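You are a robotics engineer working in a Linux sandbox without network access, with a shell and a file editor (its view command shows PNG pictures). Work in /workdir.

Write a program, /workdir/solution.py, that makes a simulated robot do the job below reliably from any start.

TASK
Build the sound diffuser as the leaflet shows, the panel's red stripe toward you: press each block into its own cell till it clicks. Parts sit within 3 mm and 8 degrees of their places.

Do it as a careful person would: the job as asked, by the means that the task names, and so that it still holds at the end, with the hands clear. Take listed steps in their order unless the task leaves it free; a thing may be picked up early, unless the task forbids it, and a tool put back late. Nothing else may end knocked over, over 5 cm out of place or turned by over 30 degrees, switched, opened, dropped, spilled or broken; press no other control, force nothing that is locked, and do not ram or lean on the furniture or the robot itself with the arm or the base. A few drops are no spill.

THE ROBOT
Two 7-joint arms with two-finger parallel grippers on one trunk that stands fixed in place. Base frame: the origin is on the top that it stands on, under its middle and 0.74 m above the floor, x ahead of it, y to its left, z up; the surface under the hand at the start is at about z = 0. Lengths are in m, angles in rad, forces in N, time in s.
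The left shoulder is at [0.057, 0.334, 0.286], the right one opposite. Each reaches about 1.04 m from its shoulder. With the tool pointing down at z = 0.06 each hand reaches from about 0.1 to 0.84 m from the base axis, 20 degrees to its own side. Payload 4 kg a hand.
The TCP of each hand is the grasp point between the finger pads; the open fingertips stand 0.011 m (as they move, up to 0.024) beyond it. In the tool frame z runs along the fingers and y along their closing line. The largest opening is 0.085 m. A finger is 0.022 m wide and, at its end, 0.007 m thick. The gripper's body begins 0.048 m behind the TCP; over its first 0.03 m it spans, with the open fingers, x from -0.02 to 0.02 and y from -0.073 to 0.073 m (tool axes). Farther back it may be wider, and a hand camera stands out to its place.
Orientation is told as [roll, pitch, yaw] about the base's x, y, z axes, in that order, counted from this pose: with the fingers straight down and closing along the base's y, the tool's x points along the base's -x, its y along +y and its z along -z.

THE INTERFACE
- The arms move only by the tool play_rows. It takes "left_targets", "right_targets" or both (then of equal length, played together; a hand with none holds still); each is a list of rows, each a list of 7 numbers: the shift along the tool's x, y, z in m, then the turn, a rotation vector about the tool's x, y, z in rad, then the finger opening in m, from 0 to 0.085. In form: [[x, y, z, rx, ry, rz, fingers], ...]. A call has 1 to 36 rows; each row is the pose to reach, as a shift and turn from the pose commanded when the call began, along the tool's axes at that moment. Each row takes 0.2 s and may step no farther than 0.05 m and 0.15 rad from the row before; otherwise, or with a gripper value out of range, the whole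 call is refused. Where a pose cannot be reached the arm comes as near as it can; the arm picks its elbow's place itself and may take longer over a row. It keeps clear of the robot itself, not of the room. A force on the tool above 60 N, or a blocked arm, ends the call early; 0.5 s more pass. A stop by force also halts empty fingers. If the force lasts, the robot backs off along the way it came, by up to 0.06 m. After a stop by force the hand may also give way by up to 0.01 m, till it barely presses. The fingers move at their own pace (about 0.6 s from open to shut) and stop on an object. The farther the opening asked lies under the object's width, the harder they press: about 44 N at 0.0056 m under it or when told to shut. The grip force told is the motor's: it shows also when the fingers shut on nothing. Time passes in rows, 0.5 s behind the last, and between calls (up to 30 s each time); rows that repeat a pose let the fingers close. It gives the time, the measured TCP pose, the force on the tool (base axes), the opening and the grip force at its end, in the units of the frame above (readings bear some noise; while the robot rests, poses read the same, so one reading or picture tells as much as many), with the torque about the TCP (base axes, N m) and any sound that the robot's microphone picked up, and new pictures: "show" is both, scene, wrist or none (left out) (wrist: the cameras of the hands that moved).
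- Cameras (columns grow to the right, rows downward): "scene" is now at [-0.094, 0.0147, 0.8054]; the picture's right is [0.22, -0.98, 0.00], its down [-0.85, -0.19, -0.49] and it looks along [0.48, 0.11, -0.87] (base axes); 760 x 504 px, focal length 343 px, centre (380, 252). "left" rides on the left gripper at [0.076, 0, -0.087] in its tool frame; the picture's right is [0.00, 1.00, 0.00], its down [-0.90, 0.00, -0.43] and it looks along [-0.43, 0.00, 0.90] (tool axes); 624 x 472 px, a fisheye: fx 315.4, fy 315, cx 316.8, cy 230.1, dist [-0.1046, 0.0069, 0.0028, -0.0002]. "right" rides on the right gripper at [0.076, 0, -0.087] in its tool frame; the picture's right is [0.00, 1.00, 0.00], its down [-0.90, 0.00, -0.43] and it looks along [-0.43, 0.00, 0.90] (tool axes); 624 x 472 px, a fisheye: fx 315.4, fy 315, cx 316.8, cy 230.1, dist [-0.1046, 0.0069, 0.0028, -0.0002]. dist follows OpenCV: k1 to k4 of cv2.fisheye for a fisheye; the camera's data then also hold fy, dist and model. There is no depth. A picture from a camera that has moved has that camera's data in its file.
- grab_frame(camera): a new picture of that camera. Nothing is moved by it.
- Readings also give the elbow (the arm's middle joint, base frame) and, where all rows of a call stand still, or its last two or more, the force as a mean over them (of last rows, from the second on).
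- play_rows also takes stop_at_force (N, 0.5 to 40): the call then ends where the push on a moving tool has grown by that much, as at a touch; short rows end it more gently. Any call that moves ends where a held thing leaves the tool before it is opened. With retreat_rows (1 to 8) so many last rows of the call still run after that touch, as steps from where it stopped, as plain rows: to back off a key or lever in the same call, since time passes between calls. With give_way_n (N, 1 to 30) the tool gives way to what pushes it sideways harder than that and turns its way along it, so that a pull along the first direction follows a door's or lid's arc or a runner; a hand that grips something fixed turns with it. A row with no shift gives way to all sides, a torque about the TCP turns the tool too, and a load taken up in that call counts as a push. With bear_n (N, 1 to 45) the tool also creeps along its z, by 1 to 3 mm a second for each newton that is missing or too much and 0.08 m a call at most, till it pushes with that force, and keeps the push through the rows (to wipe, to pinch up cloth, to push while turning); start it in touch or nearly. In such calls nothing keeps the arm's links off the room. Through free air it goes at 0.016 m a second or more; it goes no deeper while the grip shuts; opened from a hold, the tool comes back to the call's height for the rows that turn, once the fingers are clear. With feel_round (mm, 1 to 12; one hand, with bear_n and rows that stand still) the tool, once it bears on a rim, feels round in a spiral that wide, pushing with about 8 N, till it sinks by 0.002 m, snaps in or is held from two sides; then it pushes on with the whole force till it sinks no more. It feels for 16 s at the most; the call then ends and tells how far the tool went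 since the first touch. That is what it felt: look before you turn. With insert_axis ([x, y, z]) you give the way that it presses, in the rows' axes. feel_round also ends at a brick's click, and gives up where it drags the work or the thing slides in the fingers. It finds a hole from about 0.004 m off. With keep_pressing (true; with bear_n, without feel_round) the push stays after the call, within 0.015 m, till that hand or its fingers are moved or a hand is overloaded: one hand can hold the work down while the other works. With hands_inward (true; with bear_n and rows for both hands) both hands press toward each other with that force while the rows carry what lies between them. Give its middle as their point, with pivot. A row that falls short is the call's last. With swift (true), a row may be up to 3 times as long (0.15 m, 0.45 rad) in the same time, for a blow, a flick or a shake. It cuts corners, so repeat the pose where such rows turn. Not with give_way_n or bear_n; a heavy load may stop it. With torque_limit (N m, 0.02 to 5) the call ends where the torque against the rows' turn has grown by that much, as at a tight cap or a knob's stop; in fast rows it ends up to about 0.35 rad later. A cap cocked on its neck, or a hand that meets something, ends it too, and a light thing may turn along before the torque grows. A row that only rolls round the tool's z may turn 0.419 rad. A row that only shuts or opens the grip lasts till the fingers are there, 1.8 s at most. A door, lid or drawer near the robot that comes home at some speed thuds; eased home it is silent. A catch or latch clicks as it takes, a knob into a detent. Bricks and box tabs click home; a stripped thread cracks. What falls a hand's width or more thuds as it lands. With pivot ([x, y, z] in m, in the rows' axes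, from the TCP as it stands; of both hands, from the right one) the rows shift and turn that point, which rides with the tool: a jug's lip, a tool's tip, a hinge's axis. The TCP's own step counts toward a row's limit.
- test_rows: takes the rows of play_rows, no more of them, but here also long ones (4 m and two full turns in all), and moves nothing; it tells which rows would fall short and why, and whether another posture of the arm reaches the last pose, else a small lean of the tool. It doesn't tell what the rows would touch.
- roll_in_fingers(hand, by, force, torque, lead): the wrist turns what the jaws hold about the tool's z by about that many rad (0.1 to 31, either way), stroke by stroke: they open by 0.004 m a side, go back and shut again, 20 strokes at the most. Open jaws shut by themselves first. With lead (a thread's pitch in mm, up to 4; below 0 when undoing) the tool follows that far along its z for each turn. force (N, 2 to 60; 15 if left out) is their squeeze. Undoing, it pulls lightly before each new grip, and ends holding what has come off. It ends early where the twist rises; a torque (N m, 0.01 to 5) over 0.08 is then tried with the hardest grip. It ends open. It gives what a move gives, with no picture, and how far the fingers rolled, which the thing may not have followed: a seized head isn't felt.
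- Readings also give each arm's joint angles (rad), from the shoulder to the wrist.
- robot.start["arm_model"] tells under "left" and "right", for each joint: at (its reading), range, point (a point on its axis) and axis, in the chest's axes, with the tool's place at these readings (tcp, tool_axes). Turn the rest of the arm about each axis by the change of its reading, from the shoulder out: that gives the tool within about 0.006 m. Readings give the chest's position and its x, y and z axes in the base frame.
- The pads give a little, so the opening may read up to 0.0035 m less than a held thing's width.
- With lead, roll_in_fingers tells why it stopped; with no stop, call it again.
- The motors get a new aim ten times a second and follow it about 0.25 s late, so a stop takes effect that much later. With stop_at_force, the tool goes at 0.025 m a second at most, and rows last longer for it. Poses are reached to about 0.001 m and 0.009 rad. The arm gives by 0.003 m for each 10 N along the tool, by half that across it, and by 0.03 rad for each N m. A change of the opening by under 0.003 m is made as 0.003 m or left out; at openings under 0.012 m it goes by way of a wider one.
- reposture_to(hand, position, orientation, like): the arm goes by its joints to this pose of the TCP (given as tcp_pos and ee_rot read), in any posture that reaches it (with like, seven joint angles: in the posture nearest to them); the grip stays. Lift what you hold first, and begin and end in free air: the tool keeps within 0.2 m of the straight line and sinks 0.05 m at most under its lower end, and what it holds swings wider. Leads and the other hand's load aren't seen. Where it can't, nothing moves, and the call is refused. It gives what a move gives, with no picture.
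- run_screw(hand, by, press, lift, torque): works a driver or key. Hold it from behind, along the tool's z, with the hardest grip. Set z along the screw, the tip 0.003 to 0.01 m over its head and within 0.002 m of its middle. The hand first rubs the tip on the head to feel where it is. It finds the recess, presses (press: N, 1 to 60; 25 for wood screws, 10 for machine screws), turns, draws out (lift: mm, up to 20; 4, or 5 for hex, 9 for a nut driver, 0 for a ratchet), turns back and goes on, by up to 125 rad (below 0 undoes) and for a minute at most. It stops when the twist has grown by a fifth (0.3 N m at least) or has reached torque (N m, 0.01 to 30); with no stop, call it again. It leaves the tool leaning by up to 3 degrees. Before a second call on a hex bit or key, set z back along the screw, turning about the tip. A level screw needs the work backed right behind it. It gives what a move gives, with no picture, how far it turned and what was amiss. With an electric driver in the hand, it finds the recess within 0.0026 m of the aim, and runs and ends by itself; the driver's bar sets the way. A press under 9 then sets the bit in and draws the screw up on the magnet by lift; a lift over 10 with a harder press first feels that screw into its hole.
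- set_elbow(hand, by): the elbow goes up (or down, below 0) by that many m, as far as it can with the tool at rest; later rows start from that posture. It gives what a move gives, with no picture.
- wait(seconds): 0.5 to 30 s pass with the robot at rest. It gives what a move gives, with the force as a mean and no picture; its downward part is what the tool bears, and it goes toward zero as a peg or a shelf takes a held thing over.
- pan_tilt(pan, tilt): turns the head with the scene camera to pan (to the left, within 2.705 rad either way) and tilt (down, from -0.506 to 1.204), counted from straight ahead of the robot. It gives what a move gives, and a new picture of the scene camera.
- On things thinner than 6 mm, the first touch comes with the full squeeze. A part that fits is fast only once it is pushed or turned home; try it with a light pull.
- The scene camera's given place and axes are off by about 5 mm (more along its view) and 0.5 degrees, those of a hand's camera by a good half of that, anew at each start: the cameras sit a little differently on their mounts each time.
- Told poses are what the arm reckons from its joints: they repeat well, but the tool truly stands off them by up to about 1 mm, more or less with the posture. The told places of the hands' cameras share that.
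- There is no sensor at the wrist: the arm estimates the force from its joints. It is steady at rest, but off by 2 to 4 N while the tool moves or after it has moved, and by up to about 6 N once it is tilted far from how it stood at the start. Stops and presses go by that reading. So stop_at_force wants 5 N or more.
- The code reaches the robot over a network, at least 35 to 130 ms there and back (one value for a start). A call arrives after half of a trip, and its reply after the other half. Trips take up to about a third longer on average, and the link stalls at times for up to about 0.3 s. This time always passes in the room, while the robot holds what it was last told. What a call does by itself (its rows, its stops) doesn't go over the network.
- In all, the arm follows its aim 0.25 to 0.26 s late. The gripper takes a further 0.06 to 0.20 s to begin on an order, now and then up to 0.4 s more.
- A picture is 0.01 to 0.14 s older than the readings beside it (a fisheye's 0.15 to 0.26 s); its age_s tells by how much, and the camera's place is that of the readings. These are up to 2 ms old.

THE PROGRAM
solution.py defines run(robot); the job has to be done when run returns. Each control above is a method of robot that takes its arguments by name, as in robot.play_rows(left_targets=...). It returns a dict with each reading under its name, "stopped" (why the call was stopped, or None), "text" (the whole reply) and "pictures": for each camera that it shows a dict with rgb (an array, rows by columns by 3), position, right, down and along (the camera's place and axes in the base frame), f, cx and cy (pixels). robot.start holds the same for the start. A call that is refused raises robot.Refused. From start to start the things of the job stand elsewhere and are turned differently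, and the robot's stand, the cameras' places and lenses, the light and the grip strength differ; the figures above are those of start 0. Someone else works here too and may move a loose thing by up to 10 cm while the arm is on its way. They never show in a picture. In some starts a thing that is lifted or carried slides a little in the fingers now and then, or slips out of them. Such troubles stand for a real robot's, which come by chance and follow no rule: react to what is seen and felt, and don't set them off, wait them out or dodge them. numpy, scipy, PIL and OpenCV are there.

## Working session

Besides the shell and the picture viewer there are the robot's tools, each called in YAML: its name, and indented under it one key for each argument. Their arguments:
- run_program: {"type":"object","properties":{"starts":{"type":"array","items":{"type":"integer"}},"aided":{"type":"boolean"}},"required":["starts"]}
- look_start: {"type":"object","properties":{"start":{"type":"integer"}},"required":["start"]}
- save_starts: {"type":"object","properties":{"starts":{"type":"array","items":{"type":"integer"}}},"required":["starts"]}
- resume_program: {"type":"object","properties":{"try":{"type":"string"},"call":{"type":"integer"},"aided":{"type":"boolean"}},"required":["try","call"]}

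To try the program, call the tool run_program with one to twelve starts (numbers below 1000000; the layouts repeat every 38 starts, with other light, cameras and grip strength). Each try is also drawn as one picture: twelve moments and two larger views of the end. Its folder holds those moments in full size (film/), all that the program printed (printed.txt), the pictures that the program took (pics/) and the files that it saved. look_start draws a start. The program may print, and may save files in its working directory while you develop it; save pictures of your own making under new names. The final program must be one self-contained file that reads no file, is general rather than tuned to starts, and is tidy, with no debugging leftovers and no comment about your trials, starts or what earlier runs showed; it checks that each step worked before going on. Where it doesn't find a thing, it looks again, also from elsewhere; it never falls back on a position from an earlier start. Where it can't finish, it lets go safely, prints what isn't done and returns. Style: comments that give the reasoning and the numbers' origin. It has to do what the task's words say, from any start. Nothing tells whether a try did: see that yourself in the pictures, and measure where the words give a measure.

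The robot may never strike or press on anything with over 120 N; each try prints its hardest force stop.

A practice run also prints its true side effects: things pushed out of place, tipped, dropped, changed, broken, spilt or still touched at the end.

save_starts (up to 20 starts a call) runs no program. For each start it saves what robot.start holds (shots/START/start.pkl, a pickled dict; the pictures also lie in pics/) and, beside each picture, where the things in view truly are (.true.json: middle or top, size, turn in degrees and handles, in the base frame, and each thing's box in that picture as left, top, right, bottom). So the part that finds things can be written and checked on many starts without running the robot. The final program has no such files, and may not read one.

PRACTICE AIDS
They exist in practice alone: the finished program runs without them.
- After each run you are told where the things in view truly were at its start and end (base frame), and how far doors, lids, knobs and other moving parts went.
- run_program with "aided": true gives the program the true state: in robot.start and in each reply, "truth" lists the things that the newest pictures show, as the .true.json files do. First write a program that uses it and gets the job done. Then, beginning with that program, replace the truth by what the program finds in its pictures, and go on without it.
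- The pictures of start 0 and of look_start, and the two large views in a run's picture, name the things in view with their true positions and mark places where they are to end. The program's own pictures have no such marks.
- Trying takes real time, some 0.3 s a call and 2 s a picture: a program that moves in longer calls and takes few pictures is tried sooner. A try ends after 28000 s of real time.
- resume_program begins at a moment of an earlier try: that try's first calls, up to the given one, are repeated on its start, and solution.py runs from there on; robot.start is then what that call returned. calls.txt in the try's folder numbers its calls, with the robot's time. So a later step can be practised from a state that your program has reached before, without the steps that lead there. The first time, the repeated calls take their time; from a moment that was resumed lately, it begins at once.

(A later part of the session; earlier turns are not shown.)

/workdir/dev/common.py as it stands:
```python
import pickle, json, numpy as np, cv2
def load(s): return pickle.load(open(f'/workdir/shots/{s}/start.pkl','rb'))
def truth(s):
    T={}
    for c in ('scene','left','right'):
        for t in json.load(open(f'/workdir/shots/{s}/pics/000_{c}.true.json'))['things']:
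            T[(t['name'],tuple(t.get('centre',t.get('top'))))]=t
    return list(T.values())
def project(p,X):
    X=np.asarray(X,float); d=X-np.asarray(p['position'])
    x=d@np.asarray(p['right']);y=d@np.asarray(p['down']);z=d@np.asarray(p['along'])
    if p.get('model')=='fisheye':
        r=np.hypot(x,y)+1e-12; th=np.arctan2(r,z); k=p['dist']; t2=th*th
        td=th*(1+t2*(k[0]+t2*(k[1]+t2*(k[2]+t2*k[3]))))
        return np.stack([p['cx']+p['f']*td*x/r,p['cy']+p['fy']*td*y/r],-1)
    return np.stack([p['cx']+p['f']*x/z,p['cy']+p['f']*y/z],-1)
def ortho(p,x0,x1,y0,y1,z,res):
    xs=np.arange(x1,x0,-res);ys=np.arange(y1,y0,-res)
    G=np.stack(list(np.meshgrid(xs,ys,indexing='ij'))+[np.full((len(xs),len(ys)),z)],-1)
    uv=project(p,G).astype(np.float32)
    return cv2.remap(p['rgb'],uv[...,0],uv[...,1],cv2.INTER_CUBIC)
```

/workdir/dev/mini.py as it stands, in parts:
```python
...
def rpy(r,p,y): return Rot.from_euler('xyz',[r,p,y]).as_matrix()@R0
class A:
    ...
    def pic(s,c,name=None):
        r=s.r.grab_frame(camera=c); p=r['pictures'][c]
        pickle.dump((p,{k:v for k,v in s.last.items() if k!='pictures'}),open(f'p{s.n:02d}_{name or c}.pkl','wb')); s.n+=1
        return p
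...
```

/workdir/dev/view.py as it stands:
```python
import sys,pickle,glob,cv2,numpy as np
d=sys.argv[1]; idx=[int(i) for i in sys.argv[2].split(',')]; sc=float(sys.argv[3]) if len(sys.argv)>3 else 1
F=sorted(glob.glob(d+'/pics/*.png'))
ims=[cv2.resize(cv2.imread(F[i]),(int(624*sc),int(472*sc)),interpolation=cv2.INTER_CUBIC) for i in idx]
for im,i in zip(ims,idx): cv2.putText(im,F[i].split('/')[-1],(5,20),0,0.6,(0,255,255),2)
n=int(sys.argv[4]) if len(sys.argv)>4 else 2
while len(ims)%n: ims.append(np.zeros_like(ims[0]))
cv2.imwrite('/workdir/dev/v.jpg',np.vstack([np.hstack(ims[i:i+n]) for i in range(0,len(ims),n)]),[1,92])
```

```bash
cd /workdir; ls runs/006_start0/*.pkl | xargs -n1 basename | tr '\n' ' '; python3 - <<'E'
import cv2,glob,numpy as np,pickle,sys
sys.path.insert(0,'dev')
from common import *
F=sorted(glob.glob('runs/006_start0/*.pkl'))
# rectify onto planes through the other hand, with a metric grid
def plane(p,o,u,v,nu,nv,res):
    a=np.arange(nu)*res;b=np.arange(nv)*res
    G=np.array(o)+a[None,:,None]*np.array(u)+b[:,None,None]*np.array(v)
    uv=project(p,G).astype(np.float32)
    im=cv2.remap(p['rgb'],uv[...,0],uv[...,1],cv2.INTER_CUBIC)[:,:,::-1]
    return (255*(im/255.)**0.6).astype(np.uint8).copy()
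ims=[]
for i in (0,1,2,3):
    p,r=pickle.load(open(F[i],'rb'))
    t=np.array(r['right_tcp_pos'])
    im=plane(p,t+[0.12,0,0.26],[-1,0,0],[0,0,-1],480,640,0.0005)
    for k in range(0,640,40): cv2.line(im,(0,k),(480,k),(0,255,0) if k!=520 else (0,0,255),1) ; cv2.putText(im,str(260-k//2),(0,k+10),0,0.4,(0,255,255))
    for k in range(0,480,40): cv2.line(im,(k,0),(k,640),(0,255,0) if k!=240 else (0,0,255),1)
    ims.append(im)
cv2.imwrite('dev/v.jpg',np.hstack(ims),[1,92])
ims=[cv2.resize(pickle.load(open(F[i],'rb'))[0]['rgb'][:,:,::-1],None,fx=1.2,fy=1.2) for i in (6,8)]
cv2.imwrite('dev/v2.jpg',np.hstack(ims),[1,92])
E
```

```text
p00_left.pkl p01_left.pkl p02_left.pkl p03_left.pkl p04_left.pkl p05_left.pkl p06_left.pkl p07_left.pkl p08_left.pkl 
```

View /workdir/dev/v.jpg

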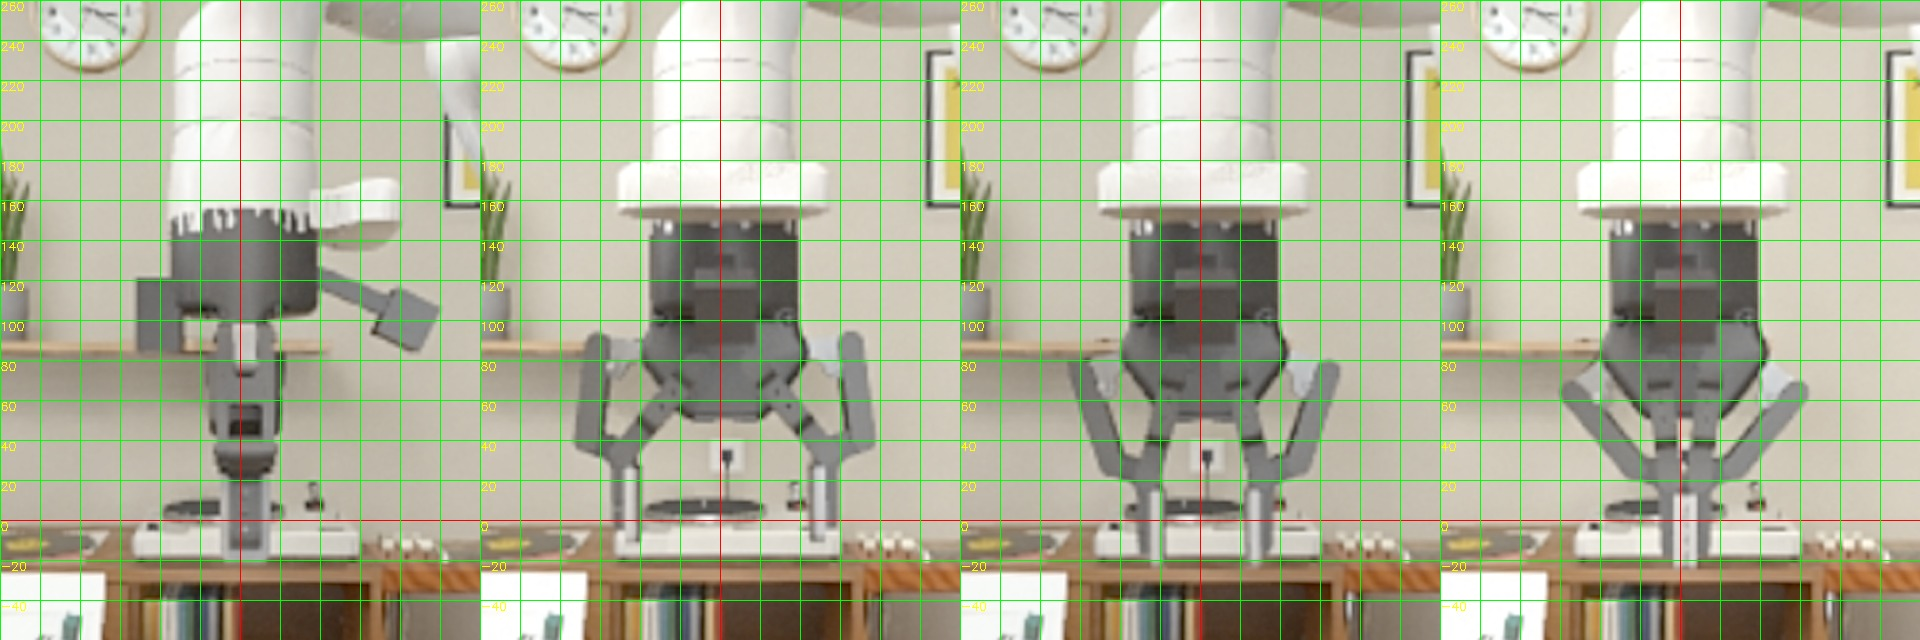

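View /workdir/dev/v2.jpg

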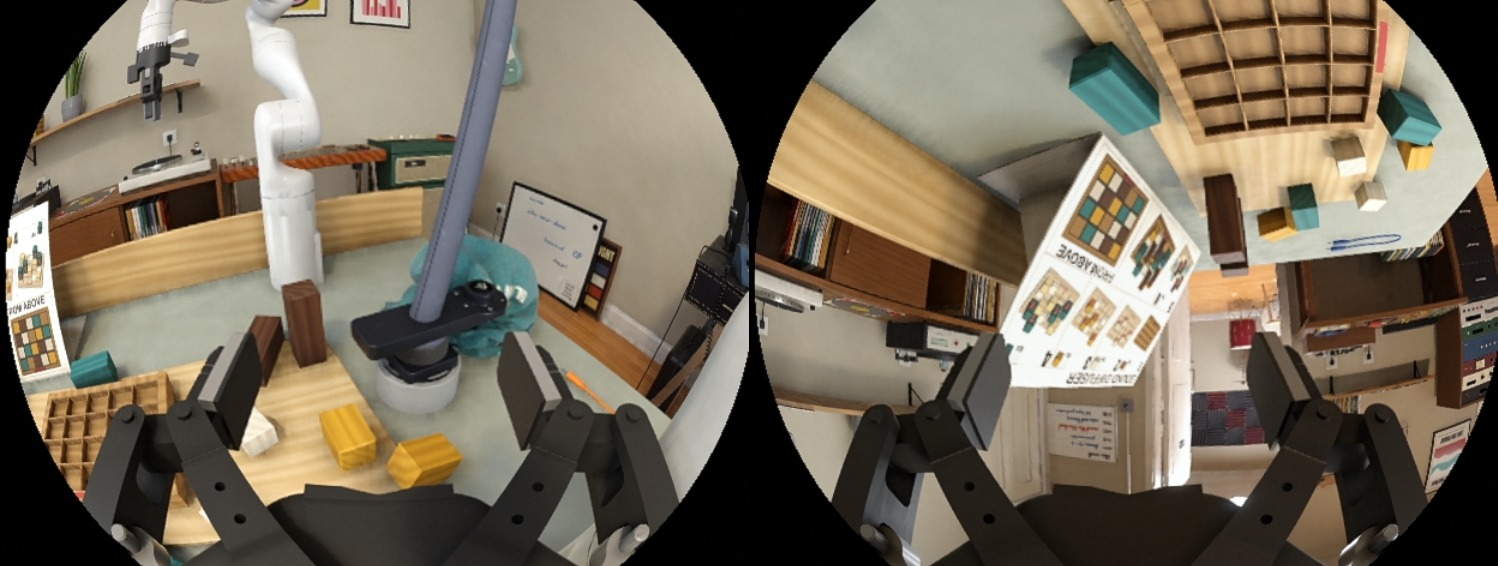

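```bash
cd /workdir; python3 - <<'E'
import cv2,glob,numpy as np,pickle,sys
sys.path.insert(0,'dev')
from common import *
F=sorted(glob.glob('runs/004_start0/*.pkl'))
ims=[]
for i in (2,5):
    p,r=pickle.load(open(F[i],'rb'))
    im=ortho(p,0.28,0.56,-0.13,0.11,0.039,0.0003)[:,:,::-1].copy()
    for k in range(0,im.shape[0],100): cv2.putText(im,'%.0f'%(560-k*.3),(0,k+10),0,0.4,(255,0,0)); cv2.line(im,(0,k),(20,k),(255,0,0))
    for k in range(0,im.shape[1],100): cv2.putText(im,'%.0f'%(110-k*.3),(k,20),0,0.4,(255,0,0)); cv2.line(im,(k,0),(k,10),(255,0,0))
    ims.append(im)
cv2.imwrite('dev/v.jpg',np.hstack(ims),[1,92])
E
```

```text
(no output)
```

View /workdir/dev/v.jpg

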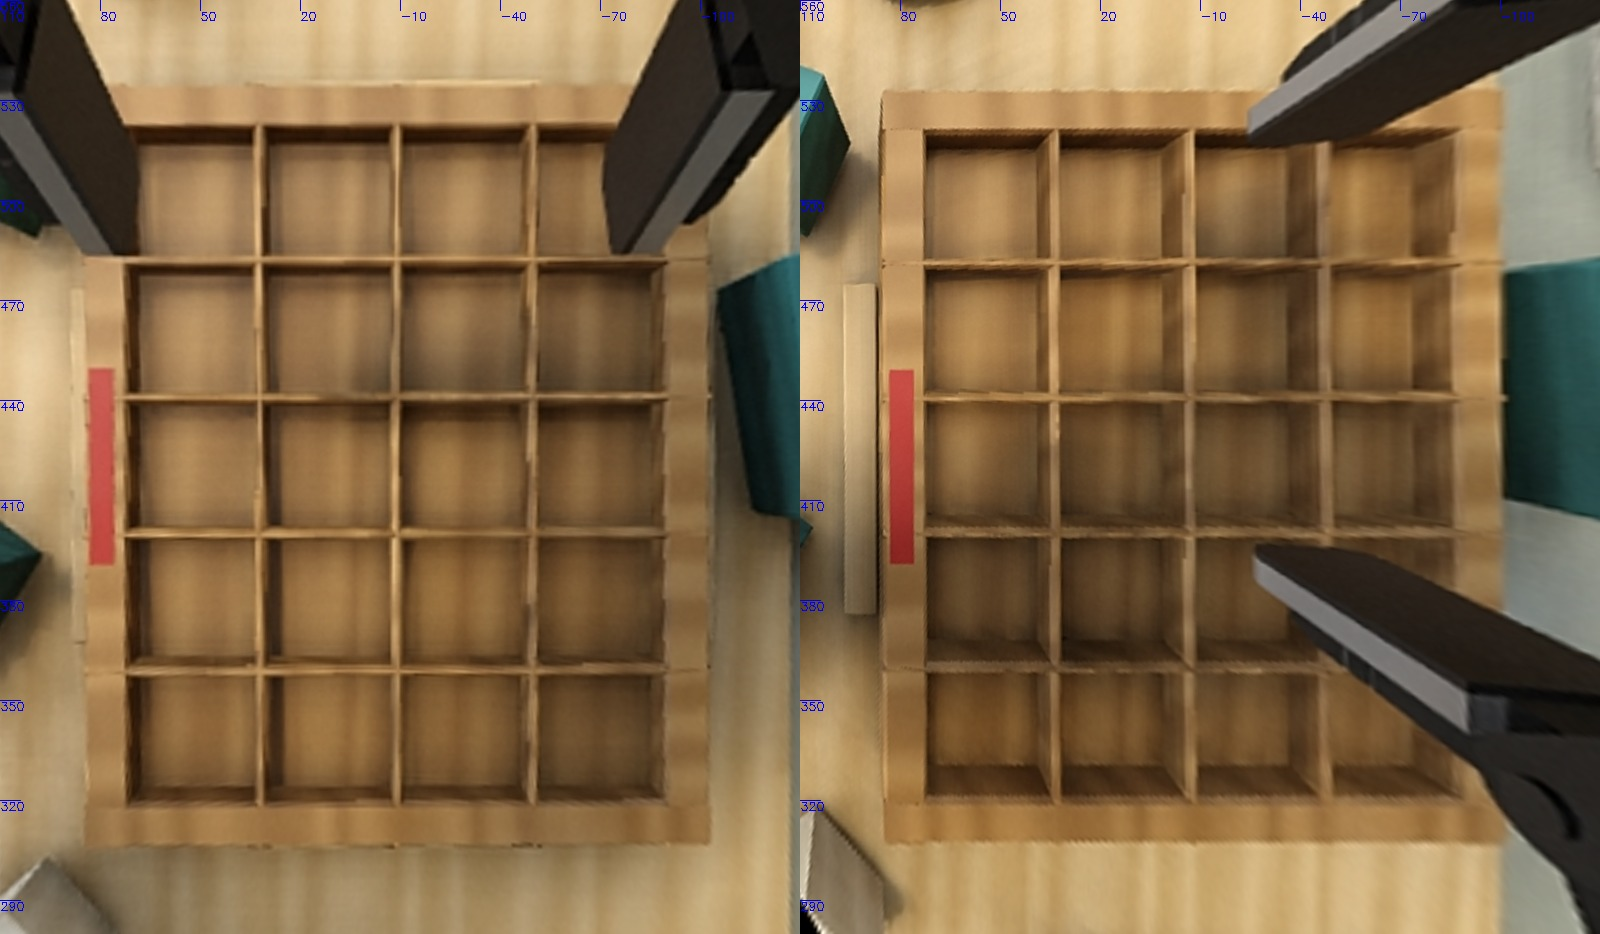

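```bash
cd /workdir; cat dev/mini.py > solution.py; cat >> solution.py <<'E'
def brief(r,h='left'):
    ex={k:v for k,v in r.items() if not k.startswith(('left_','right_','chest','head')) and k not in('text','pictures','truth','stopped')}
    print('   ',r[h+'_tcp_pos'],r[h+'_ee_rot'],'F',r[h+'_ft_force'],'T',r[h+'_wrist_torque'],r[h+'_gripper_width'],r[h+'_grip_force'],r['stopped'],ex)
def run(robot):
    a=A(robot); h='left'
    import io,contextlib
    def go(*x,**k):
        with contextlib.redirect_stdout(io.StringIO()): r=a.go(*x,**k)
        brief(r); return r
    go('right',[0.25,-0.45,0.35])
    go(h,[0.44,-0.01,0.08],rpy(0,0.2,0))
    r=robot.grab_frame(camera='left'); print([t for t in r['truth'] if 'block' not in t['name']])
    def pick(x,y,ztop,yaw,depth):
        go(h,[x,y,0.15],rpy(0,0,np.radians(yaw)),g=0.06); a.pic(h)
        go(h,[x,y,ztop-depth+0.021],step=0.02)
        go(h,a.P[h],g=0.03,hold=3)
        go(h,[x,y,0.15])
    def ins(i,j,dx,dy,depth,H):
        x=0.42+0.041*i+dx;y=-0.01+0.041*j+dy
        z0=0.039+H-depth+0.021
        go(h,[x,y,z0+0.05],rpy(0,0,0))
        go(h,[x,y,z0+0.005]); a.pic(h)
        go(h,[x,y,z0-0.016],step=0.002,stop_at_force=8); a.pic(h)
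        print('depth',z0-a.last['left_tcp_pos'][2])
        return x,y,z0
    def press(x,y,H):
        go(h,a.P[h],g=0.05,hold=2)
        go(h,[x,y,0.039+H+0.04],g=0.05)
        go(h,[x,y,0.039+H+0.02],g=0.0,hold=3); a.pic(h)
        go(h,[x,y,0.039+H-0.01],step=0.004,stop_at_force=6)
        for k in range(8):
            go(h,a.P[h]-[0,0,0.0015])
            if a.last['left_ft_force'][2]>35: break
        go(h,[x,y,0.15],g=0.085); a.pic(h)
    pick(0.207,0.014,0.039,20,0.012)
    x,y,z0=ins(0,-1.5,0,0,0.012,0.03); press(x,y,0.03)
    pick(0.258,0.112,0.039,42,0.012)
    x,y,z0=ins(1,-0.5,0.0015,0,0.012,0.03); press(x,y,0.03)
E
```

```text
(no output)
```

run_program:
  starts: [0]
  aided: true

```text
start 0: the program ran to its end; ended at 66 s after 53 calls; force stops 0; side effects: none; picture: runs/007_start0/film.png
truly, at the start (base frame, m): white diffuser block middle [0.258, 0.112, 0.024], turned -48.0 degrees; white diffuser block middle [0.207, 0.014, 0.024], turned 20.0 degrees; white diffuser block middle [0.241, 0.221, 0.015], turned -117.0 degrees; white diffuser block middle [0.612, 0.07, 0.024], turned -168.0 degrees; white diffuser block middle [0.728, 0.126, 0.024], turned -16.0 degrees; yellow diffuser block middle [0.812, -0.027, 0.019], turned 123.0 degrees; yellow diffuser block middle [0.064, 0.122, 0.027], turned -180.0 degrees; yellow diffuser block middle [0.116, 0.06, 0.028], turned 86.0 degrees; yellow diffuser block middle [0.6, 0.173, 0.019], turned -171.0 degrees; teal diffuser block middle [0.367, 0.151, 0.025], turned 90.0 degrees; teal diffuser block middle [0.74, 0.014, 0.028], turned -2.0 degrees; teal diffuser block middle [0.532, 0.143, 0.026], turned 90.0 degrees; teal diffuser block middle [0.445, -0.148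, 0.028], turned -86.0 degrees; brown diffuser block middle [0.105, -0.1, 0.062], turned -180.0 degrees; brown diffuser block middle [0.166, -0.119, 0.028], turned -102.0 degrees; brown diffuser block middle [0.666, -0.1, 0.062], turned -179.0 degrees
truly, at the end (base frame, m): white diffuser block middle [0.462, -0.031, 0.042], turned -90.0 degrees; white diffuser block middle [0.421, -0.073, 0.042], turned 0.0 degrees; white diffuser block middle [0.241, 0.221, 0.015], turned -117.0 degrees; white diffuser block middle [0.612, 0.07, 0.024], turned -168.0 degrees; white diffuser block middle [0.728, 0.126, 0.024], turned -16.0 degrees; yellow diffuser block middle [0.064, 0.122, 0.027], turned -180.0 degrees; yellow diffuser block middle [0.116, 0.06, 0.028], turned 66.0 degrees; yellow diffuser block middle [0.6, 0.173, 0.019], turned -171.0 degrees; teal diffuser block middle [0.367, 0.151, 0.025], turned 90.0 degrees; teal diffuser block middle [0.74, 0.014, 0.028], turned -5.0 degrees; teal diffuser block middle [0.532, 0.143, 0.026], turned 90.0 degrees; teal diffuser block middle [0.445, -0.148, 0.028], turned -86.0 degrees; brown diffuser block middle [0.105, -0.1, 0.062], turned -180.0 degrees; brown diffuser block middle [0.166, -0.119, 0.028], turned -101.0 degrees; brown diffuser block middle [0.666, -0.1, 0.062], turned -179.0 degrees; brown diffuser block middle [0.735, -0.1, 0.062], turned 176.0 degrees
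18, -0.12, -0.09] 0.0496 0.0 None {'t': 53.5, "left joints allow a turn about the tool's z of": [1.396, -6.109]}
    [0.4622, -0.0307, 0.0888] [0.009, -0.002, 0.002] F [-0.9, 0.4, -1.6] T [-0.22, 0.03, 0.19] 0.0 32.4 None {'t': 54.9, "left joints allow a turn about the tool's z of": [1.396, -6.109]}
    [0.4628, -0.0307, 0.0823] [0.009, -0.002, 0.002] F [0.5, 1.2, 2.6] T [-0.07, 0.05, 0.14] 0.0 32.6 stopped in row 4 (left hand): the force on the tool changed by as much as was asked; the commanded pose now lies on the row's line, as far along as the tool got {'t': 56.4, "left joints allow a turn about the tool's z of": [1.396, -6.109], 'stopped in row 4 (left hand)': "the force on the tool changed by as much as was asked; the commanded pose now lies on the row's line, as far along as the tool got"}
    [0.4628, -0.0309, 0.0822] [0.007, -0.002, 0.002] F [0.2, 1.5, 5.2] T [-0.04, 0.09, 0.14] 0.0 33.8 None {'t': 57.4, "left joints allow a turn about the tool's z of": [1.396, -6.109]}
    [0.4628, -0.031, 0.0822] [0.007, -0.002, 0.002] F [-0.3, 2.2, 7.1] T [-0.04, 0.09, 0.12] 0.0 33.5 None {'t': 58.4, "left joints allow a turn about the tool's z of": [1.396, -6.109]}
    [0.4628, -0.031, 0.0821] [0.009, -0.002, 0.002] F [-0.7, 2.7, 8.9] T [-0.01, 0.12, 0.1] 0.0 34.0 None {'t': 59.5, "left joints allow a turn about the tool's z of": [1.396, -6.109]}
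    [0.4628, -0.031, 0.082] [0.005, -0.003, 0.002] F [-1.0, 2.1, 11.7] T [0.01, 0.09, 0.14] 0.0 33.9 None {'t': 60.5, "left joints allow a turn about the tool's z of": [1.396, -6.109]}
    [0.4629, -0.0311, 0.082] [0.009, -0.001, 0.0] F [-1.7, 3.2, 14.4] T [0.15, 0.18, 0.12] 0.0 34.7 None {'t': 61.5, "left joints allow a turn about the tool's z of": [1.396, -6.109]}
    [0.4626, -0.031, 0.0811] [0.007, -0.001, 0.002] F [-1.4, 2.2, 16.2] T [0.25, 0.36, 0.09] 0.0 33.5 None {'t': 62.5, "left joints allow a turn about the tool's z of": [1.396, -6.109], 'heard': 'snap'}
    [0.4627, -0.0311, 0.0811] [0.009, -0.001, 0.002] F [-2.1, 3.8, 18.0] T [0.24, 0.36, 0.08] 0.0 33.9 None {'t': 63.5, "left joints allow a turn about the tool's z of": [1.396, -6.109]}
    [0.4627, -0.0311, 0.081] [0.007, -0.003, 0.002] F [-2.2, 3.1, 20.8] T [0.25, 0.37, 0.09] 0.0 34.1 None {'t': 64.5, "left joints allow a turn about the tool's z of": [1.396, -6.109]}
    [0.4624, -0.0302, 0.1497] [0.011, 0.0, -0.002] F [-0.6, 2.0, -0.5] T [-0.24, -0.07, 0.02] 0.0847 0.1 None {'t': 66.2, "left joints allow a turn about the tool's z of": [1.396, -6.109]}
```

```bash
cd /workdir; cat runs/007_start0/printed.txt | cut -c1-400
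```

```text
    [0.4091, 0.2088, 0.2944] [0.002, 0.0, 0.002] F [0.1, 0.1, 0.7] T [-0.02, 0.03, 0.0] 0.0851 0.1 None {'t': 4.3, "right joints allow a turn about the tool's z of": [6.283, -0.873]}
    [0.4401, -0.0111, 0.0798] [0.0, 0.197, -0.002] F [-1.1, 0.1, -0.9] T [0.12, -0.06, 0.23] 0.0851 0.1 None {'t': 6.7, "left joints allow a turn about the tool's z of": [1.396, -6.109]}
[]
    [0.2067, 0.0144, 0.1502] [-0.002, -0.004, 0.344] F [-0.9, 2.2, 1.0] T [-0.33, -0.2, -0.14] 0.0603 0.0 None {'t': 9.1, "left joints allow a turn about the tool's z of": [2.793, -5.585]}
    [0.2068, 0.0139, 0.0477] [0.0, -0.002, 0.344] F [0.6, 1.4, -1.0] T [-0.11, -0.06, 0.08] 0.0603 0.1 None {'t': 11.2, "left joints allow a turn about the tool's z of": [2.618, -5.76]}
    [0.2065, 0.0141, 0.048] [0.0, -0.002, 0.344] F [0.1, 0.8, -0.1] T [-0.02, -0.03, -0.11] 0.0381 42.5 None {'t': 13.0, "left joints allow a turn about the tool's z of": [2.618, -5.76]}
    [0.2066, 0.0139, 0.1502] [0.0, -0.002, 0.344] F [0.7, 1.5, -1.6] T [-0.36, 0.07, 0.09] 0.0381 42.7 None {'t': 14.4, "left joints allow a turn about the tool's z of": [2.793, -5.585]}
    [0.4197, -0.0714, 0.1278] [-0.002, 0.004, -0.003] F [-1.7, 0.2, -0.8] T [-0.03, -0.3, 0.1] 0.0381 42.8 None {'t': 16.5, "left joints allow a turn about the tool's z of": [1.571, -6.109]}
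    [0.4201, -0.0725, 0.083] [-0.002, 0.004, -0.001] F [-0.8, -0.5, -0.7] T [0.08, -0.17, 0.01] 0.0381 43.0 None {'t': 17.7, "left joints allow a turn about the tool's z of": [1.571, -6.109]}
    [0.4198, -0.0726, 0.0674] [-0.002, 0.004, -0.001] F [-1.0, 0.9, 1.3] T [-0.07, -0.25, 0.27] 0.0381 42.7 stopped in row 12 (left hand): the force on the tool changed by as much as was asked; the commanded pose now lies on the row's line, as far along as the tool got {'t': 20.9, "left joints allow a turn about the tool's z of": [1.571, -6.109], 'stopped in row 12 (left hand)': "the force on the 
depth 0.010600000000000012
    [0.4198, -0.0726, 0.0673] [-0.002, 0.004, -0.001] F [-0.8, 0.3, 0.4] T [-0.03, -0.2, 0.26] 0.0496 0.0 None {'t': 22.4, "left joints allow a turn about the tool's z of": [1.571, -6.109]}
    [0.4199, -0.0713, 0.1086] [-0.002, 0.004, -0.001] F [-1.4, 0.3, -0.7] T [-0.1, -0.08, 0.05] 0.0496 0.0 None {'t': 23.6, "left joints allow a turn about the tool's z of": [1.571, -6.109]}
    [0.4199, -0.071, 0.0883] [-0.009, 0.003, -0.002] F [0.3, 0.3, -0.1] T [-0.09, -0.01, 0.13] 0.0 32.5 None {'t': 25.0, "left joints allow a turn about the tool's z of": [1.571, -6.109]}
    [0.4203, -0.0708, 0.0825] [-0.009, 0.003, -0.002] F [0.6, 0.6, 1.9] T [-0.07, 0.07, 0.29] 0.0 32.5 stopped in row 4 (left hand): the force on the tool changed by as much as was asked; the commanded pose now lies on the row's line, as far along as the tool got {'t': 26.5, "left joints allow a turn about the tool's z of": [1.571, -6.109], 'stopped in row 4 (left hand)': "the force on the tool ch
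    [0.4202, -0.071, 0.0824] [-0.009, 0.0, -0.002] F [1.4, 1.3, 4.9] T [-0.04, 0.1, 0.31] 0.0 32.9 None {'t': 27.5, "left joints allow a turn about the tool's z of": [1.571, -6.109]}
    [0.4204, -0.0712, 0.0823] [-0.009, 0.002, -0.002] F [0.4, 1.7, 6.8] T [-0.07, 0.14, 0.31] 0.0 32.7 None {'t': 28.5, "left joints allow a turn about the tool's z of": [1.571, -6.109]}
    [0.4204, -0.0714, 0.0821] [-0.007, 0.0, 0.0] F [0.8, 2.4, 8.6] T [-0.04, 0.13, 0.32] 0.0 32.0 None {'t': 29.5, "left joints allow a turn about the tool's z of": [1.571, -6.109]}
    [0.4204, -0.0715, 0.082] [-0.007, 0.0, 0.0] F [0.1, 3.4, 12.1] T [-0.01, 0.14, 0.35] 0.0 33.7 None {'t': 30.5, "left joints allow a turn about the tool's z of": [1.571, -6.109]}
    [0.4205, -0.0715, 0.082] [-0.007, 0.002, 0.0] F [-1.5, 3.9, 14.3] T [0.02, 0.19, 0.37] 0.0 33.9 None {'t': 31.6, "left joints allow a turn about the tool's z of": [1.571, -6.109]}
    [0.4204, -0.0715, 0.0812] [-0.007, 0.0, 0.0] F [-2.4, 4.6, 15.0] T [0.09, 0.12, 0.3] 0.0 33.5 None {'t': 32.6, "left joints allow a turn about the tool's z of": [1.571, -6.109], 'heard': 'snap'}
    [0.4204, -0.0716, 0.0812] [-0.007, 0.0, 0.0] F [-2.6, 5.1, 16.8] T [0.1, 0.17, 0.29] 0.0 33.9 None {'t': 33.6, "left joints allow a turn about the tool's z of": [1.571, -6.109]}
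    [0.4205, -0.0717, 0.0811] [-0.007, 0.0, 0.0] F [-3.1, 6.1, 20.5] T [0.11, 0.22, 0.3] 0.0 33.9 None {'t': 34.6, "left joints allow a turn about the tool's z of": [1.571, -6.109]}
    [0.4194, -0.0724, 0.1494] [-0.005, -0.002, 0.0] F [-0.5, 2.4, -0.3] T [-0.28, -0.14, 0.09] 0.0851 0.1 None {'t': 36.3, "left joints allow a turn about the tool's z of": [1.571, -6.109]}
    [0.2575, 0.1114, 0.1507] [0.0, -0.002, 0.733] F [2.3, 0.5, -0.6] T [0.1, 0.38, -0.06] 0.0603 0.1 None {'t': 38.7, "left joints allow a turn about the tool's z of": [3.142, -4.712]}
    [0.2574, 0.112, 0.0484] [0.002, -0.002, 0.731] F [-1.3, -0.3, 1.6] T [0.07, -0.33, 0.23] 0.0603 0.0 None {'t': 40.8, "left joints allow a turn about the tool's z of": [2.793, -5.934]}
    [0.2574, 0.1121, 0.0485] [0.002, -0.002, 0.731] F [-1.5, -0.3, 1.5] T [0.04, -0.37, 0.25] 0.0381 43.0 None {'t': 42.6, "left joints allow a turn about the tool's z of": [2.793, -5.934]}
    [0.2579, 0.1111, 0.1505] [0.002, -0.002, 0.731] F [-0.2, 0.8, 1.2] T [-0.19, -0.13, 0.14] 0.0381 42.5 None {'t': 44.0, "left joints allow a turn about the tool's z of": [3.142, -4.712]}
    [0.462, -0.0311, 0.1272] [0.009, -0.002, 0.0] F [-0.9, 0.3, 0.1] T [-0.13, -0.12, 0.14] 0.0381 43.1 None {'t': 46.2, "left joints allow a turn about the tool's z of": [1.396, -6.109]}
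    [0.4615, -0.0314, 0.0832] [0.009, 0.0, 0.002] F [-0.7, 0.7, 0.1] T [-0.07, -0.18, 0.1] 0.0381 43.0 None {'t': 47.5, "left joints allow a turn about the tool's z of": [1.396, -6.109]}
    [0.4619, -0.0311, 0.068] [0.009, 0.0, 0.002] F [-0.7, -0.4, 1.0] T [-0.01, -0.07, 0.07] 0.0381 42.9 stopped in row 12 (left hand): the force on the tool changed by as much as was asked; the commanded pose now lies on the row's line, as far along as the tool got {'t': 50.6, "left joints allow a turn about the tool's z of": [1.396, -6.109], 'stopped in row 12 (left hand)': "the force on the tool
depth 0.010000000000000009
    [0.4619, -0.0311, 0.068] [0.009, 0.0, 0.002] F [-0.4, -0.6, -0.1] T [0.0, -0.09, 0.07] 0.0496 0.0 None {'t': 52.3, "left joints allow a turn about the tool's z of": [1.396, -6.109]}
    [0.4626, -0.0311, 0.1087] [0.007, 0.0, 0.002] F [-0.1, 1.6, -0.8] T [-0.18, -0.12, -0.09] 0.0496 0.0 None {'t': 53.5, "left joints allow a turn about the tool's z of": [1.396, -6.109]}
    [0.4622, -0.0307, 0.0888] [0.009, -0.002, 0.002] F [-0.9, 0.4, -1.6] T [-0.22, 0.03, 0.19] 0.0 32.4 None {'t': 54.9, "left joints allow a turn about the tool's z of": [1.396, -6.109]}
    [0.4628, -0.0307, 0.0823] [0.009, -0.002, 0.002] F [0.5, 1.2, 2.6] T [-0.07, 0.05, 0.14] 0.0 32.6 stopped in row 4 (left hand): the force on the tool changed by as much as was asked; the commanded pose now lies on the row's line, as far along as the tool got {'t': 56.4, "left joints allow a turn about the tool's z of": [1.396, -6.109], 'stopped in row 4 (left hand)': "the force on the tool cha
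    [0.4628, -0.0309, 0.0822] [0.007, -0.002, 0.002] F [0.2, 1.5, 5.2] T [-0.04, 0.09, 0.14] 0.0 33.8 None {'t': 57.4, "left joints allow a turn about the tool's z of": [1.396, -6.109]}
    [0.4628, -0.031, 0.0822] [0.007, -0.002, 0.002] F [-0.3, 2.2, 7.1] T [-0.04, 0.09, 0.12] 0.0 33.5 None {'t': 58.4, "left joints allow a turn about the tool's z of": [1.396, -6.109]}
    [0.4628, -0.031, 0.0821] [0.009, -0.002, 0.002] F [-0.7, 2.7, 8.9] T [-0.01, 0.12, 0.1] 0.0 34.0 None {'t': 59.5, "left joints allow a turn about the tool's z of": [1.396, -6.109]}
    [0.4628, -0.031, 0.082] [0.005, -0.003, 0.002] F [-1.0, 2.1, 11.7] T [0.01, 0.09, 0.14] 0.0 33.9 None {'t': 60.5, "left joints allow a turn about the tool's z of": [1.396, -6.109]}
    [0.4629, -0.0311, 0.082] [0.009, -0.001, 0.0] F [-1.7, 3.2, 14.4] T [0.15, 0.18, 0.12] 0.0 34.7 None {'t': 61.5, "left joints allow a turn about the tool's z of": [1.396, -6.109]}
    [0.4626, -0.031, 0.0811] [0.007, -0.001, 0.002] F [-1.4, 2.2, 16.2] T [0.25, 0.36, 0.09] 0.0 33.5 None {'t': 62.5, "left joints allow a turn about the tool's z of": [1.396, -6.109], 'heard': 'snap'}
    [0.4627, -0.0311, 0.0811] [0.009, -0.001, 0.002] F [-2.1, 3.8, 18.0] T [0.24, 0.36, 0.08] 0.0 33.9 None {'t': 63.5, "left joints allow a turn about the tool's z of": [1.396, -6.109]}
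    [0.4627, -0.0311, 0.081] [0.007, -0.003, 0.002] F [-2.2, 3.1, 20.8] T [0.25, 0.37, 0.09] 0.0 34.1 None {'t': 64.5, "left joints allow a turn about the tool's z of": [1.396, -6.109]}
    [0.4624, -0.0302, 0.1497] [0.011, 0.0, -0.002] F [-0.6, 2.0, -0.5] T [-0.24, -0.07, 0.02] 0.0847 0.1 None {'t': 66.2, "left joints allow a turn about the tool's z of": [1.396, -6.109]}
```

```bash
cd /workdir; ls . dev runs
python3 - <<'E'
import cv2,glob,numpy as np,pickle
F=sorted(glob.glob('runs/007_start0/*.pkl'))
ims=[pickle.load(open(F[i],'rb'))[0]['rgb'][:,:,::-1] for i in (0,1,2,6,7,9)]
cv2.imwrite('dev/v.jpg',np.vstack([np.hstack(ims[:3]),np.hstack(ims[3:])]),[1,92])
E
```

```text
.:
dev
pics
runs
shots
solution.py
start0

dev:
common.py
mini.py
o0.jpg
o19.jpg
sheet.py
sheet0.jpg
sheet12.jpg
sheet18.jpg
sheet2.py
sheet24.jpg
sheet30.jpg
sheet36.jpg
sheet6.jpg
v.jpg
v2.jpg
view.py

runs:
002_start1
004_start0
005_start0
005_start2
006_start0
007_start0
```

View /workdir/dev/v.jpg

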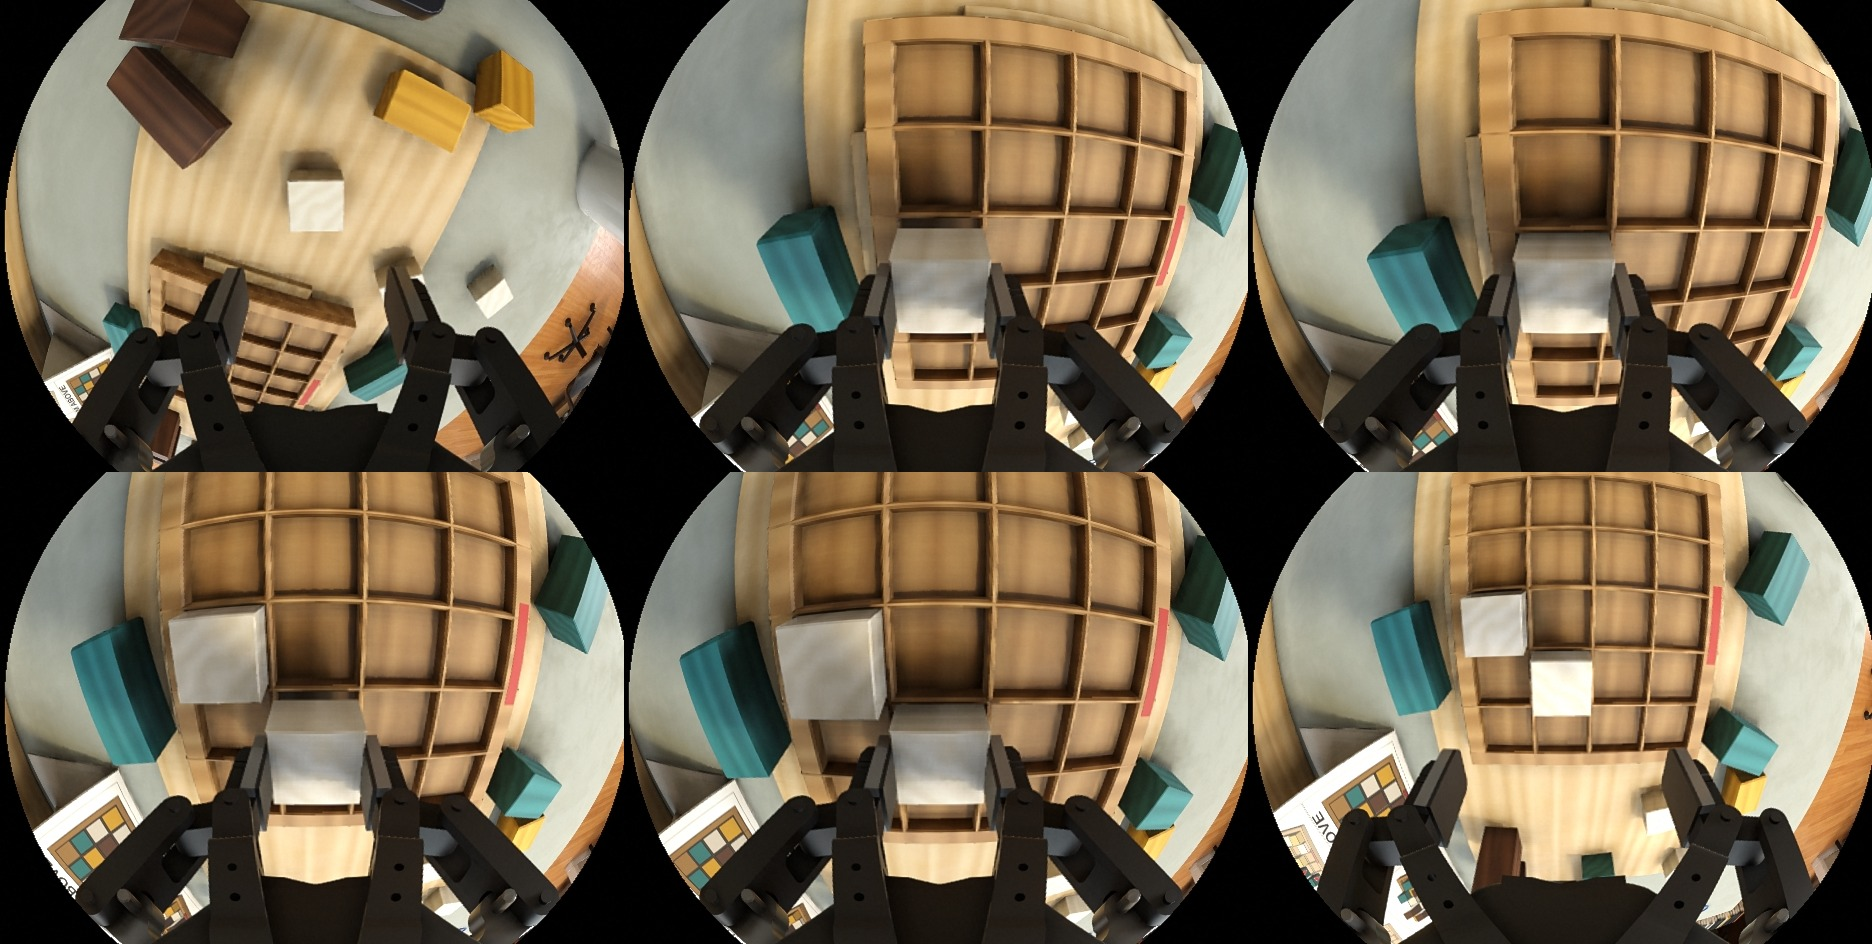

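```bash
cd /workdir; sed -n 8,14p runs/007_start0/calls.txt; cat dev/mini.py > solution.py; cat >> solution.py <<'E'
def run(robot):
    a=A(robot); h='left'; a.g[h]=0.03
    import io,contextlib,time
    def go(*x,**k):
        with contextlib.redirect_stdout(io.StringIO()): r=a.go(*x,**k)
        return r
    z0=0.078; out=[]
    t0=time.time()
    for dx,dy,yaw in [(d,0,0) for d in(-3,-2.25,-1.5,-.75,.75,1.5,2.25,3)]+[(0,d,0) for d in(-3,-2.25,-1.5,-.75,.75,1.5,2.25,3)]+[(0,0,2),(0,0,4),(0,0,-3),(1.5,1.5,0)]:
        x=0.4205+dx/1e3;y=-0.0725+dy/1e3
        go(h,[x,y,z0+0.004],rpy(0,0,np.radians(yaw)),hold=2); p0=np.array(a.last['left_tcp_pos'])
        r=go(h,[x,y,z0-0.008],step=0.002,stop_at_force=8)
        p=np.array(r['left_tcp_pos'])
        print(dx,dy,yaw,'from',np.round((p0[:2]-[.4205,-.0725])*1e3,1),'to',np.round((p[:2]-[.4205,-.0725])*1e3,1),'depth %.1f'%((z0-p[2])*1e3),r['left_ft_force'])
        go(h,[p[0],p[1],z0+0.004])
    print('real',time.time()-t0)
    go(h,[0.4205+0.003,-0.0725-0.002,z0+0.002],rpy(0,0,0),hold=2)
    r=robot.play_rows(left_targets=[[0,0,0,0,0,0,0.03]]*5,bear_n=20,feel_round=5,show='none')
    print({k:v for k,v in r.items() if not k.startswith(('right','chest','head','left_j','left_el','pic','text','truth'))})
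E
```

```text
8 14.4 s play_rows
9 16.5 s play_rows
10 17.7 s play_rows
11 17.8 s grab_frame
12 20.9 s play_rows
13 21.0 s grab_frame
14 22.4 s play_rows
```

resume_program:
  try: "runs/007_start0"
  call: 10

```text
start 0: the program ran to its end; ended at 111 s after 62 calls; force stops 0; side effects: sd block10 is still touched; picture: runs/008_start0/film.png
truly, at the start (base frame, m): white diffuser block middle [0.258, 0.112, 0.024], turned -48.0 degrees; white diffuser block middle [0.207, 0.014, 0.024], turned 20.0 degrees; white diffuser block middle [0.241, 0.221, 0.015], turned -117.0 degrees; white diffuser block middle [0.612, 0.07, 0.024], turned -168.0 degrees; white diffuser block middle [0.728, 0.126, 0.024], turned -16.0 degrees; yellow diffuser block middle [0.812, -0.027, 0.019], turned 123.0 degrees; yellow diffuser block middle [0.064, 0.122, 0.027], turned -180.0 degrees; yellow diffuser block middle [0.116, 0.06, 0.028], turned 86.0 degrees; yellow diffuser block middle [0.6, 0.173, 0.019], turned -171.0 degrees; teal diffuser block middle [0.367, 0.151, 0.025], turned 90.0 degrees; teal diffuser block middle [0.74, 0.014, 0.028], turned -2.0 degrees; teal diffuser block middle [0.532, 0.143, 0.026], turned 90.0 degrees; teal diffuser block middle [0.445, -0.148, 0.028], turned -86.0 degrees; brown diffuser block middle [0.105, -0.1, 0.062], turned -180.0 degrees; brown diffuser block middle [0.166, -0.119, 0.028], turned -102.0 degrees; brown diffuser block middle [0.666, -0.1, 0.062], turned -179.0 degrees
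truly, at the end (base frame, m): white diffuser block middle [0.258, 0.112, 0.024], turned -48.0 degrees; white diffuser block middle [0.419, -0.074, 0.042], turned 0.0 degrees; white diffuser block middle [0.241, 0.221, 0.015], turned -117.0 degrees; white diffuser block middle [0.612, 0.07, 0.024], turned -168.0 degrees; white diffuser block middle [0.728, 0.126, 0.024], turned -16.0 degrees; yellow diffuser block middle [0.812, -0.027, 0.019], turned 123.0 degrees; yellow diffuser block middle [0.064, 0.122, 0.027], turned -180.0 degrees; yellow diffuser block middle [0.116, 0.06, 0.028], turned -89.0 degrees; yellow diffuser block middle [0.6, 0.173, 0.019], turned -171.0 degrees; teal diffuser block middle [0.367, 0.151, 0.025], turned 90.0 degrees; teal diffuser block middle [0.74, 0.014, 0.028], turned -13.0 degrees; teal diffuser block middle [0.532, 0.143, 0.026], turned 90.0 degrees; teal diffuser block middle [0.445, -0.148, 0.028], turned -86.0 degrees; brown diffuser block middle [0.105, -0.1, 0.062], turned -180.0 degrees; brown diffuser block middle [0.166, -0.119, 0.028], turned -101.0 degrees; brown diffuser block middle [0.666, -0.1, 0.062], turned -179.0 degrees
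-3 0 0 from [-3.2  0.2] to [-2.6  0.5] depth 7.3 [3.1, -0.4, 1.1]
-2.25 0 0 from [-2.8  0.8] to [-2.5  0.4] depth 7.9 [1.7, 0.5, -0.2]
-1.5 0 0 from [-1.9  0.7] to [-1.8  0.5] depth 8.1 [0.6, 1.2, 0.0]
-0.75 0 0 from [-1.4  0.4] to [-1.5  0.3] depth 7.9 [-1.7, 1.3, -0.7]
0.75 0 0 from [0.1 0.5] to [-1.1 -0.2] depth 4.4 [-0.3, 0.3, 0.9]
1.5 0 0 from [ 2.  -0.2] to [ 1.9 -0.3] depth 1.3 [-1.0, 0.9, 3.0]
2.25 0 0 from [2.4 0.1] to [1.7 0.1] depth 1.5 [0.1, 0.3, 0.1]
3 0 0 from [3.1 0.1] to [3.5 0.3] depth 1.2 [1.2, 2.6, -0.6]
0 -3 0 from [-0.5 -3.2] to [-0.2 -2.6] depth 1.4 [0.8, 2.7, 0.5]
0 -2.25 0 from [-0.3 -2.3] to [ 0.2 -2.3] depth 1.8 [0.1, 0.6, 1.8]
0 -1.5 0 from [-0.4 -1.5] to [ 0.  -1.3] depth 2.8 [-0.4, 2.0, -1.2]
0 -0.75 0 from [-0.2 -1.1] to [-0.3 -1.2] depth 3.6 [0.5, 0.7, 0.4]
0 0.75 0 from [0.1 1. ] to [-1.3  0.7] depth 4.7 [-0.1, -0.5, 0.2]
0 1.5 0 from [-0.3  1.1] to [-1.1  0.6] depth 4.4 [-0.5, 1.7, 0.3]
0 2.25 0 from [0.1 2.6] to [-0.9  1.2] depth 4.5 [-1.0, 2.1, -1.1]
0 3 0 from [-0.2  3.1] to [-0.4  1.8] depth 3.9 [-1.3, -0.4, 2.3]
0 0 2 from [0.  0.7] to [-0.5 -0.6] depth 3.1 [0.5, 0.3, 1.1]
0 0 4 from [ 0.1 -0.4] to [-0.6 -0.5] depth 2.9 [0.2, 1.0, 0.5]
0 0 -3 from [0.  0.4] to [-0.7 -0.1] depth 3.3 [-0.8, 2.4, 0.6]
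1.5 1.5 0 from [1.1 1.1] to [0.4 1. ] depth 3.0 [-0.3, 0.8, 2.5]
real 119.67902421951294
{'stopped': 'stopped in row 5 (left hand): it sank and bears again, or is held from two sides; the commanded pose is now the measured one', 't': 111.2, 'left_tcp_pos': [0.4186, -0.0735, 0.0661], 'left_ee_rot': [0.0, 0.0, -0.003], 'left_ft_force': [-1.4, 1.1, 0.0], 'left_mean force': [0.13, 3.25, 8.11], 'left_wrist_torque': [0.06, -0.28, 0.19], 'left_gripper_width': 0.0381, 'left_grip_force': 43.2, "left joints allow a turn about the tool's z of": [1.571, -6.109], 'the left tool went since the first touch': [-0.0061, 0.0006, -0.0106], 'heard': 'snap', 'stopped in row 5 (left hand)': 'it sank and bears again, or is held from two sides; the commanded pose is now the measured one'}
```

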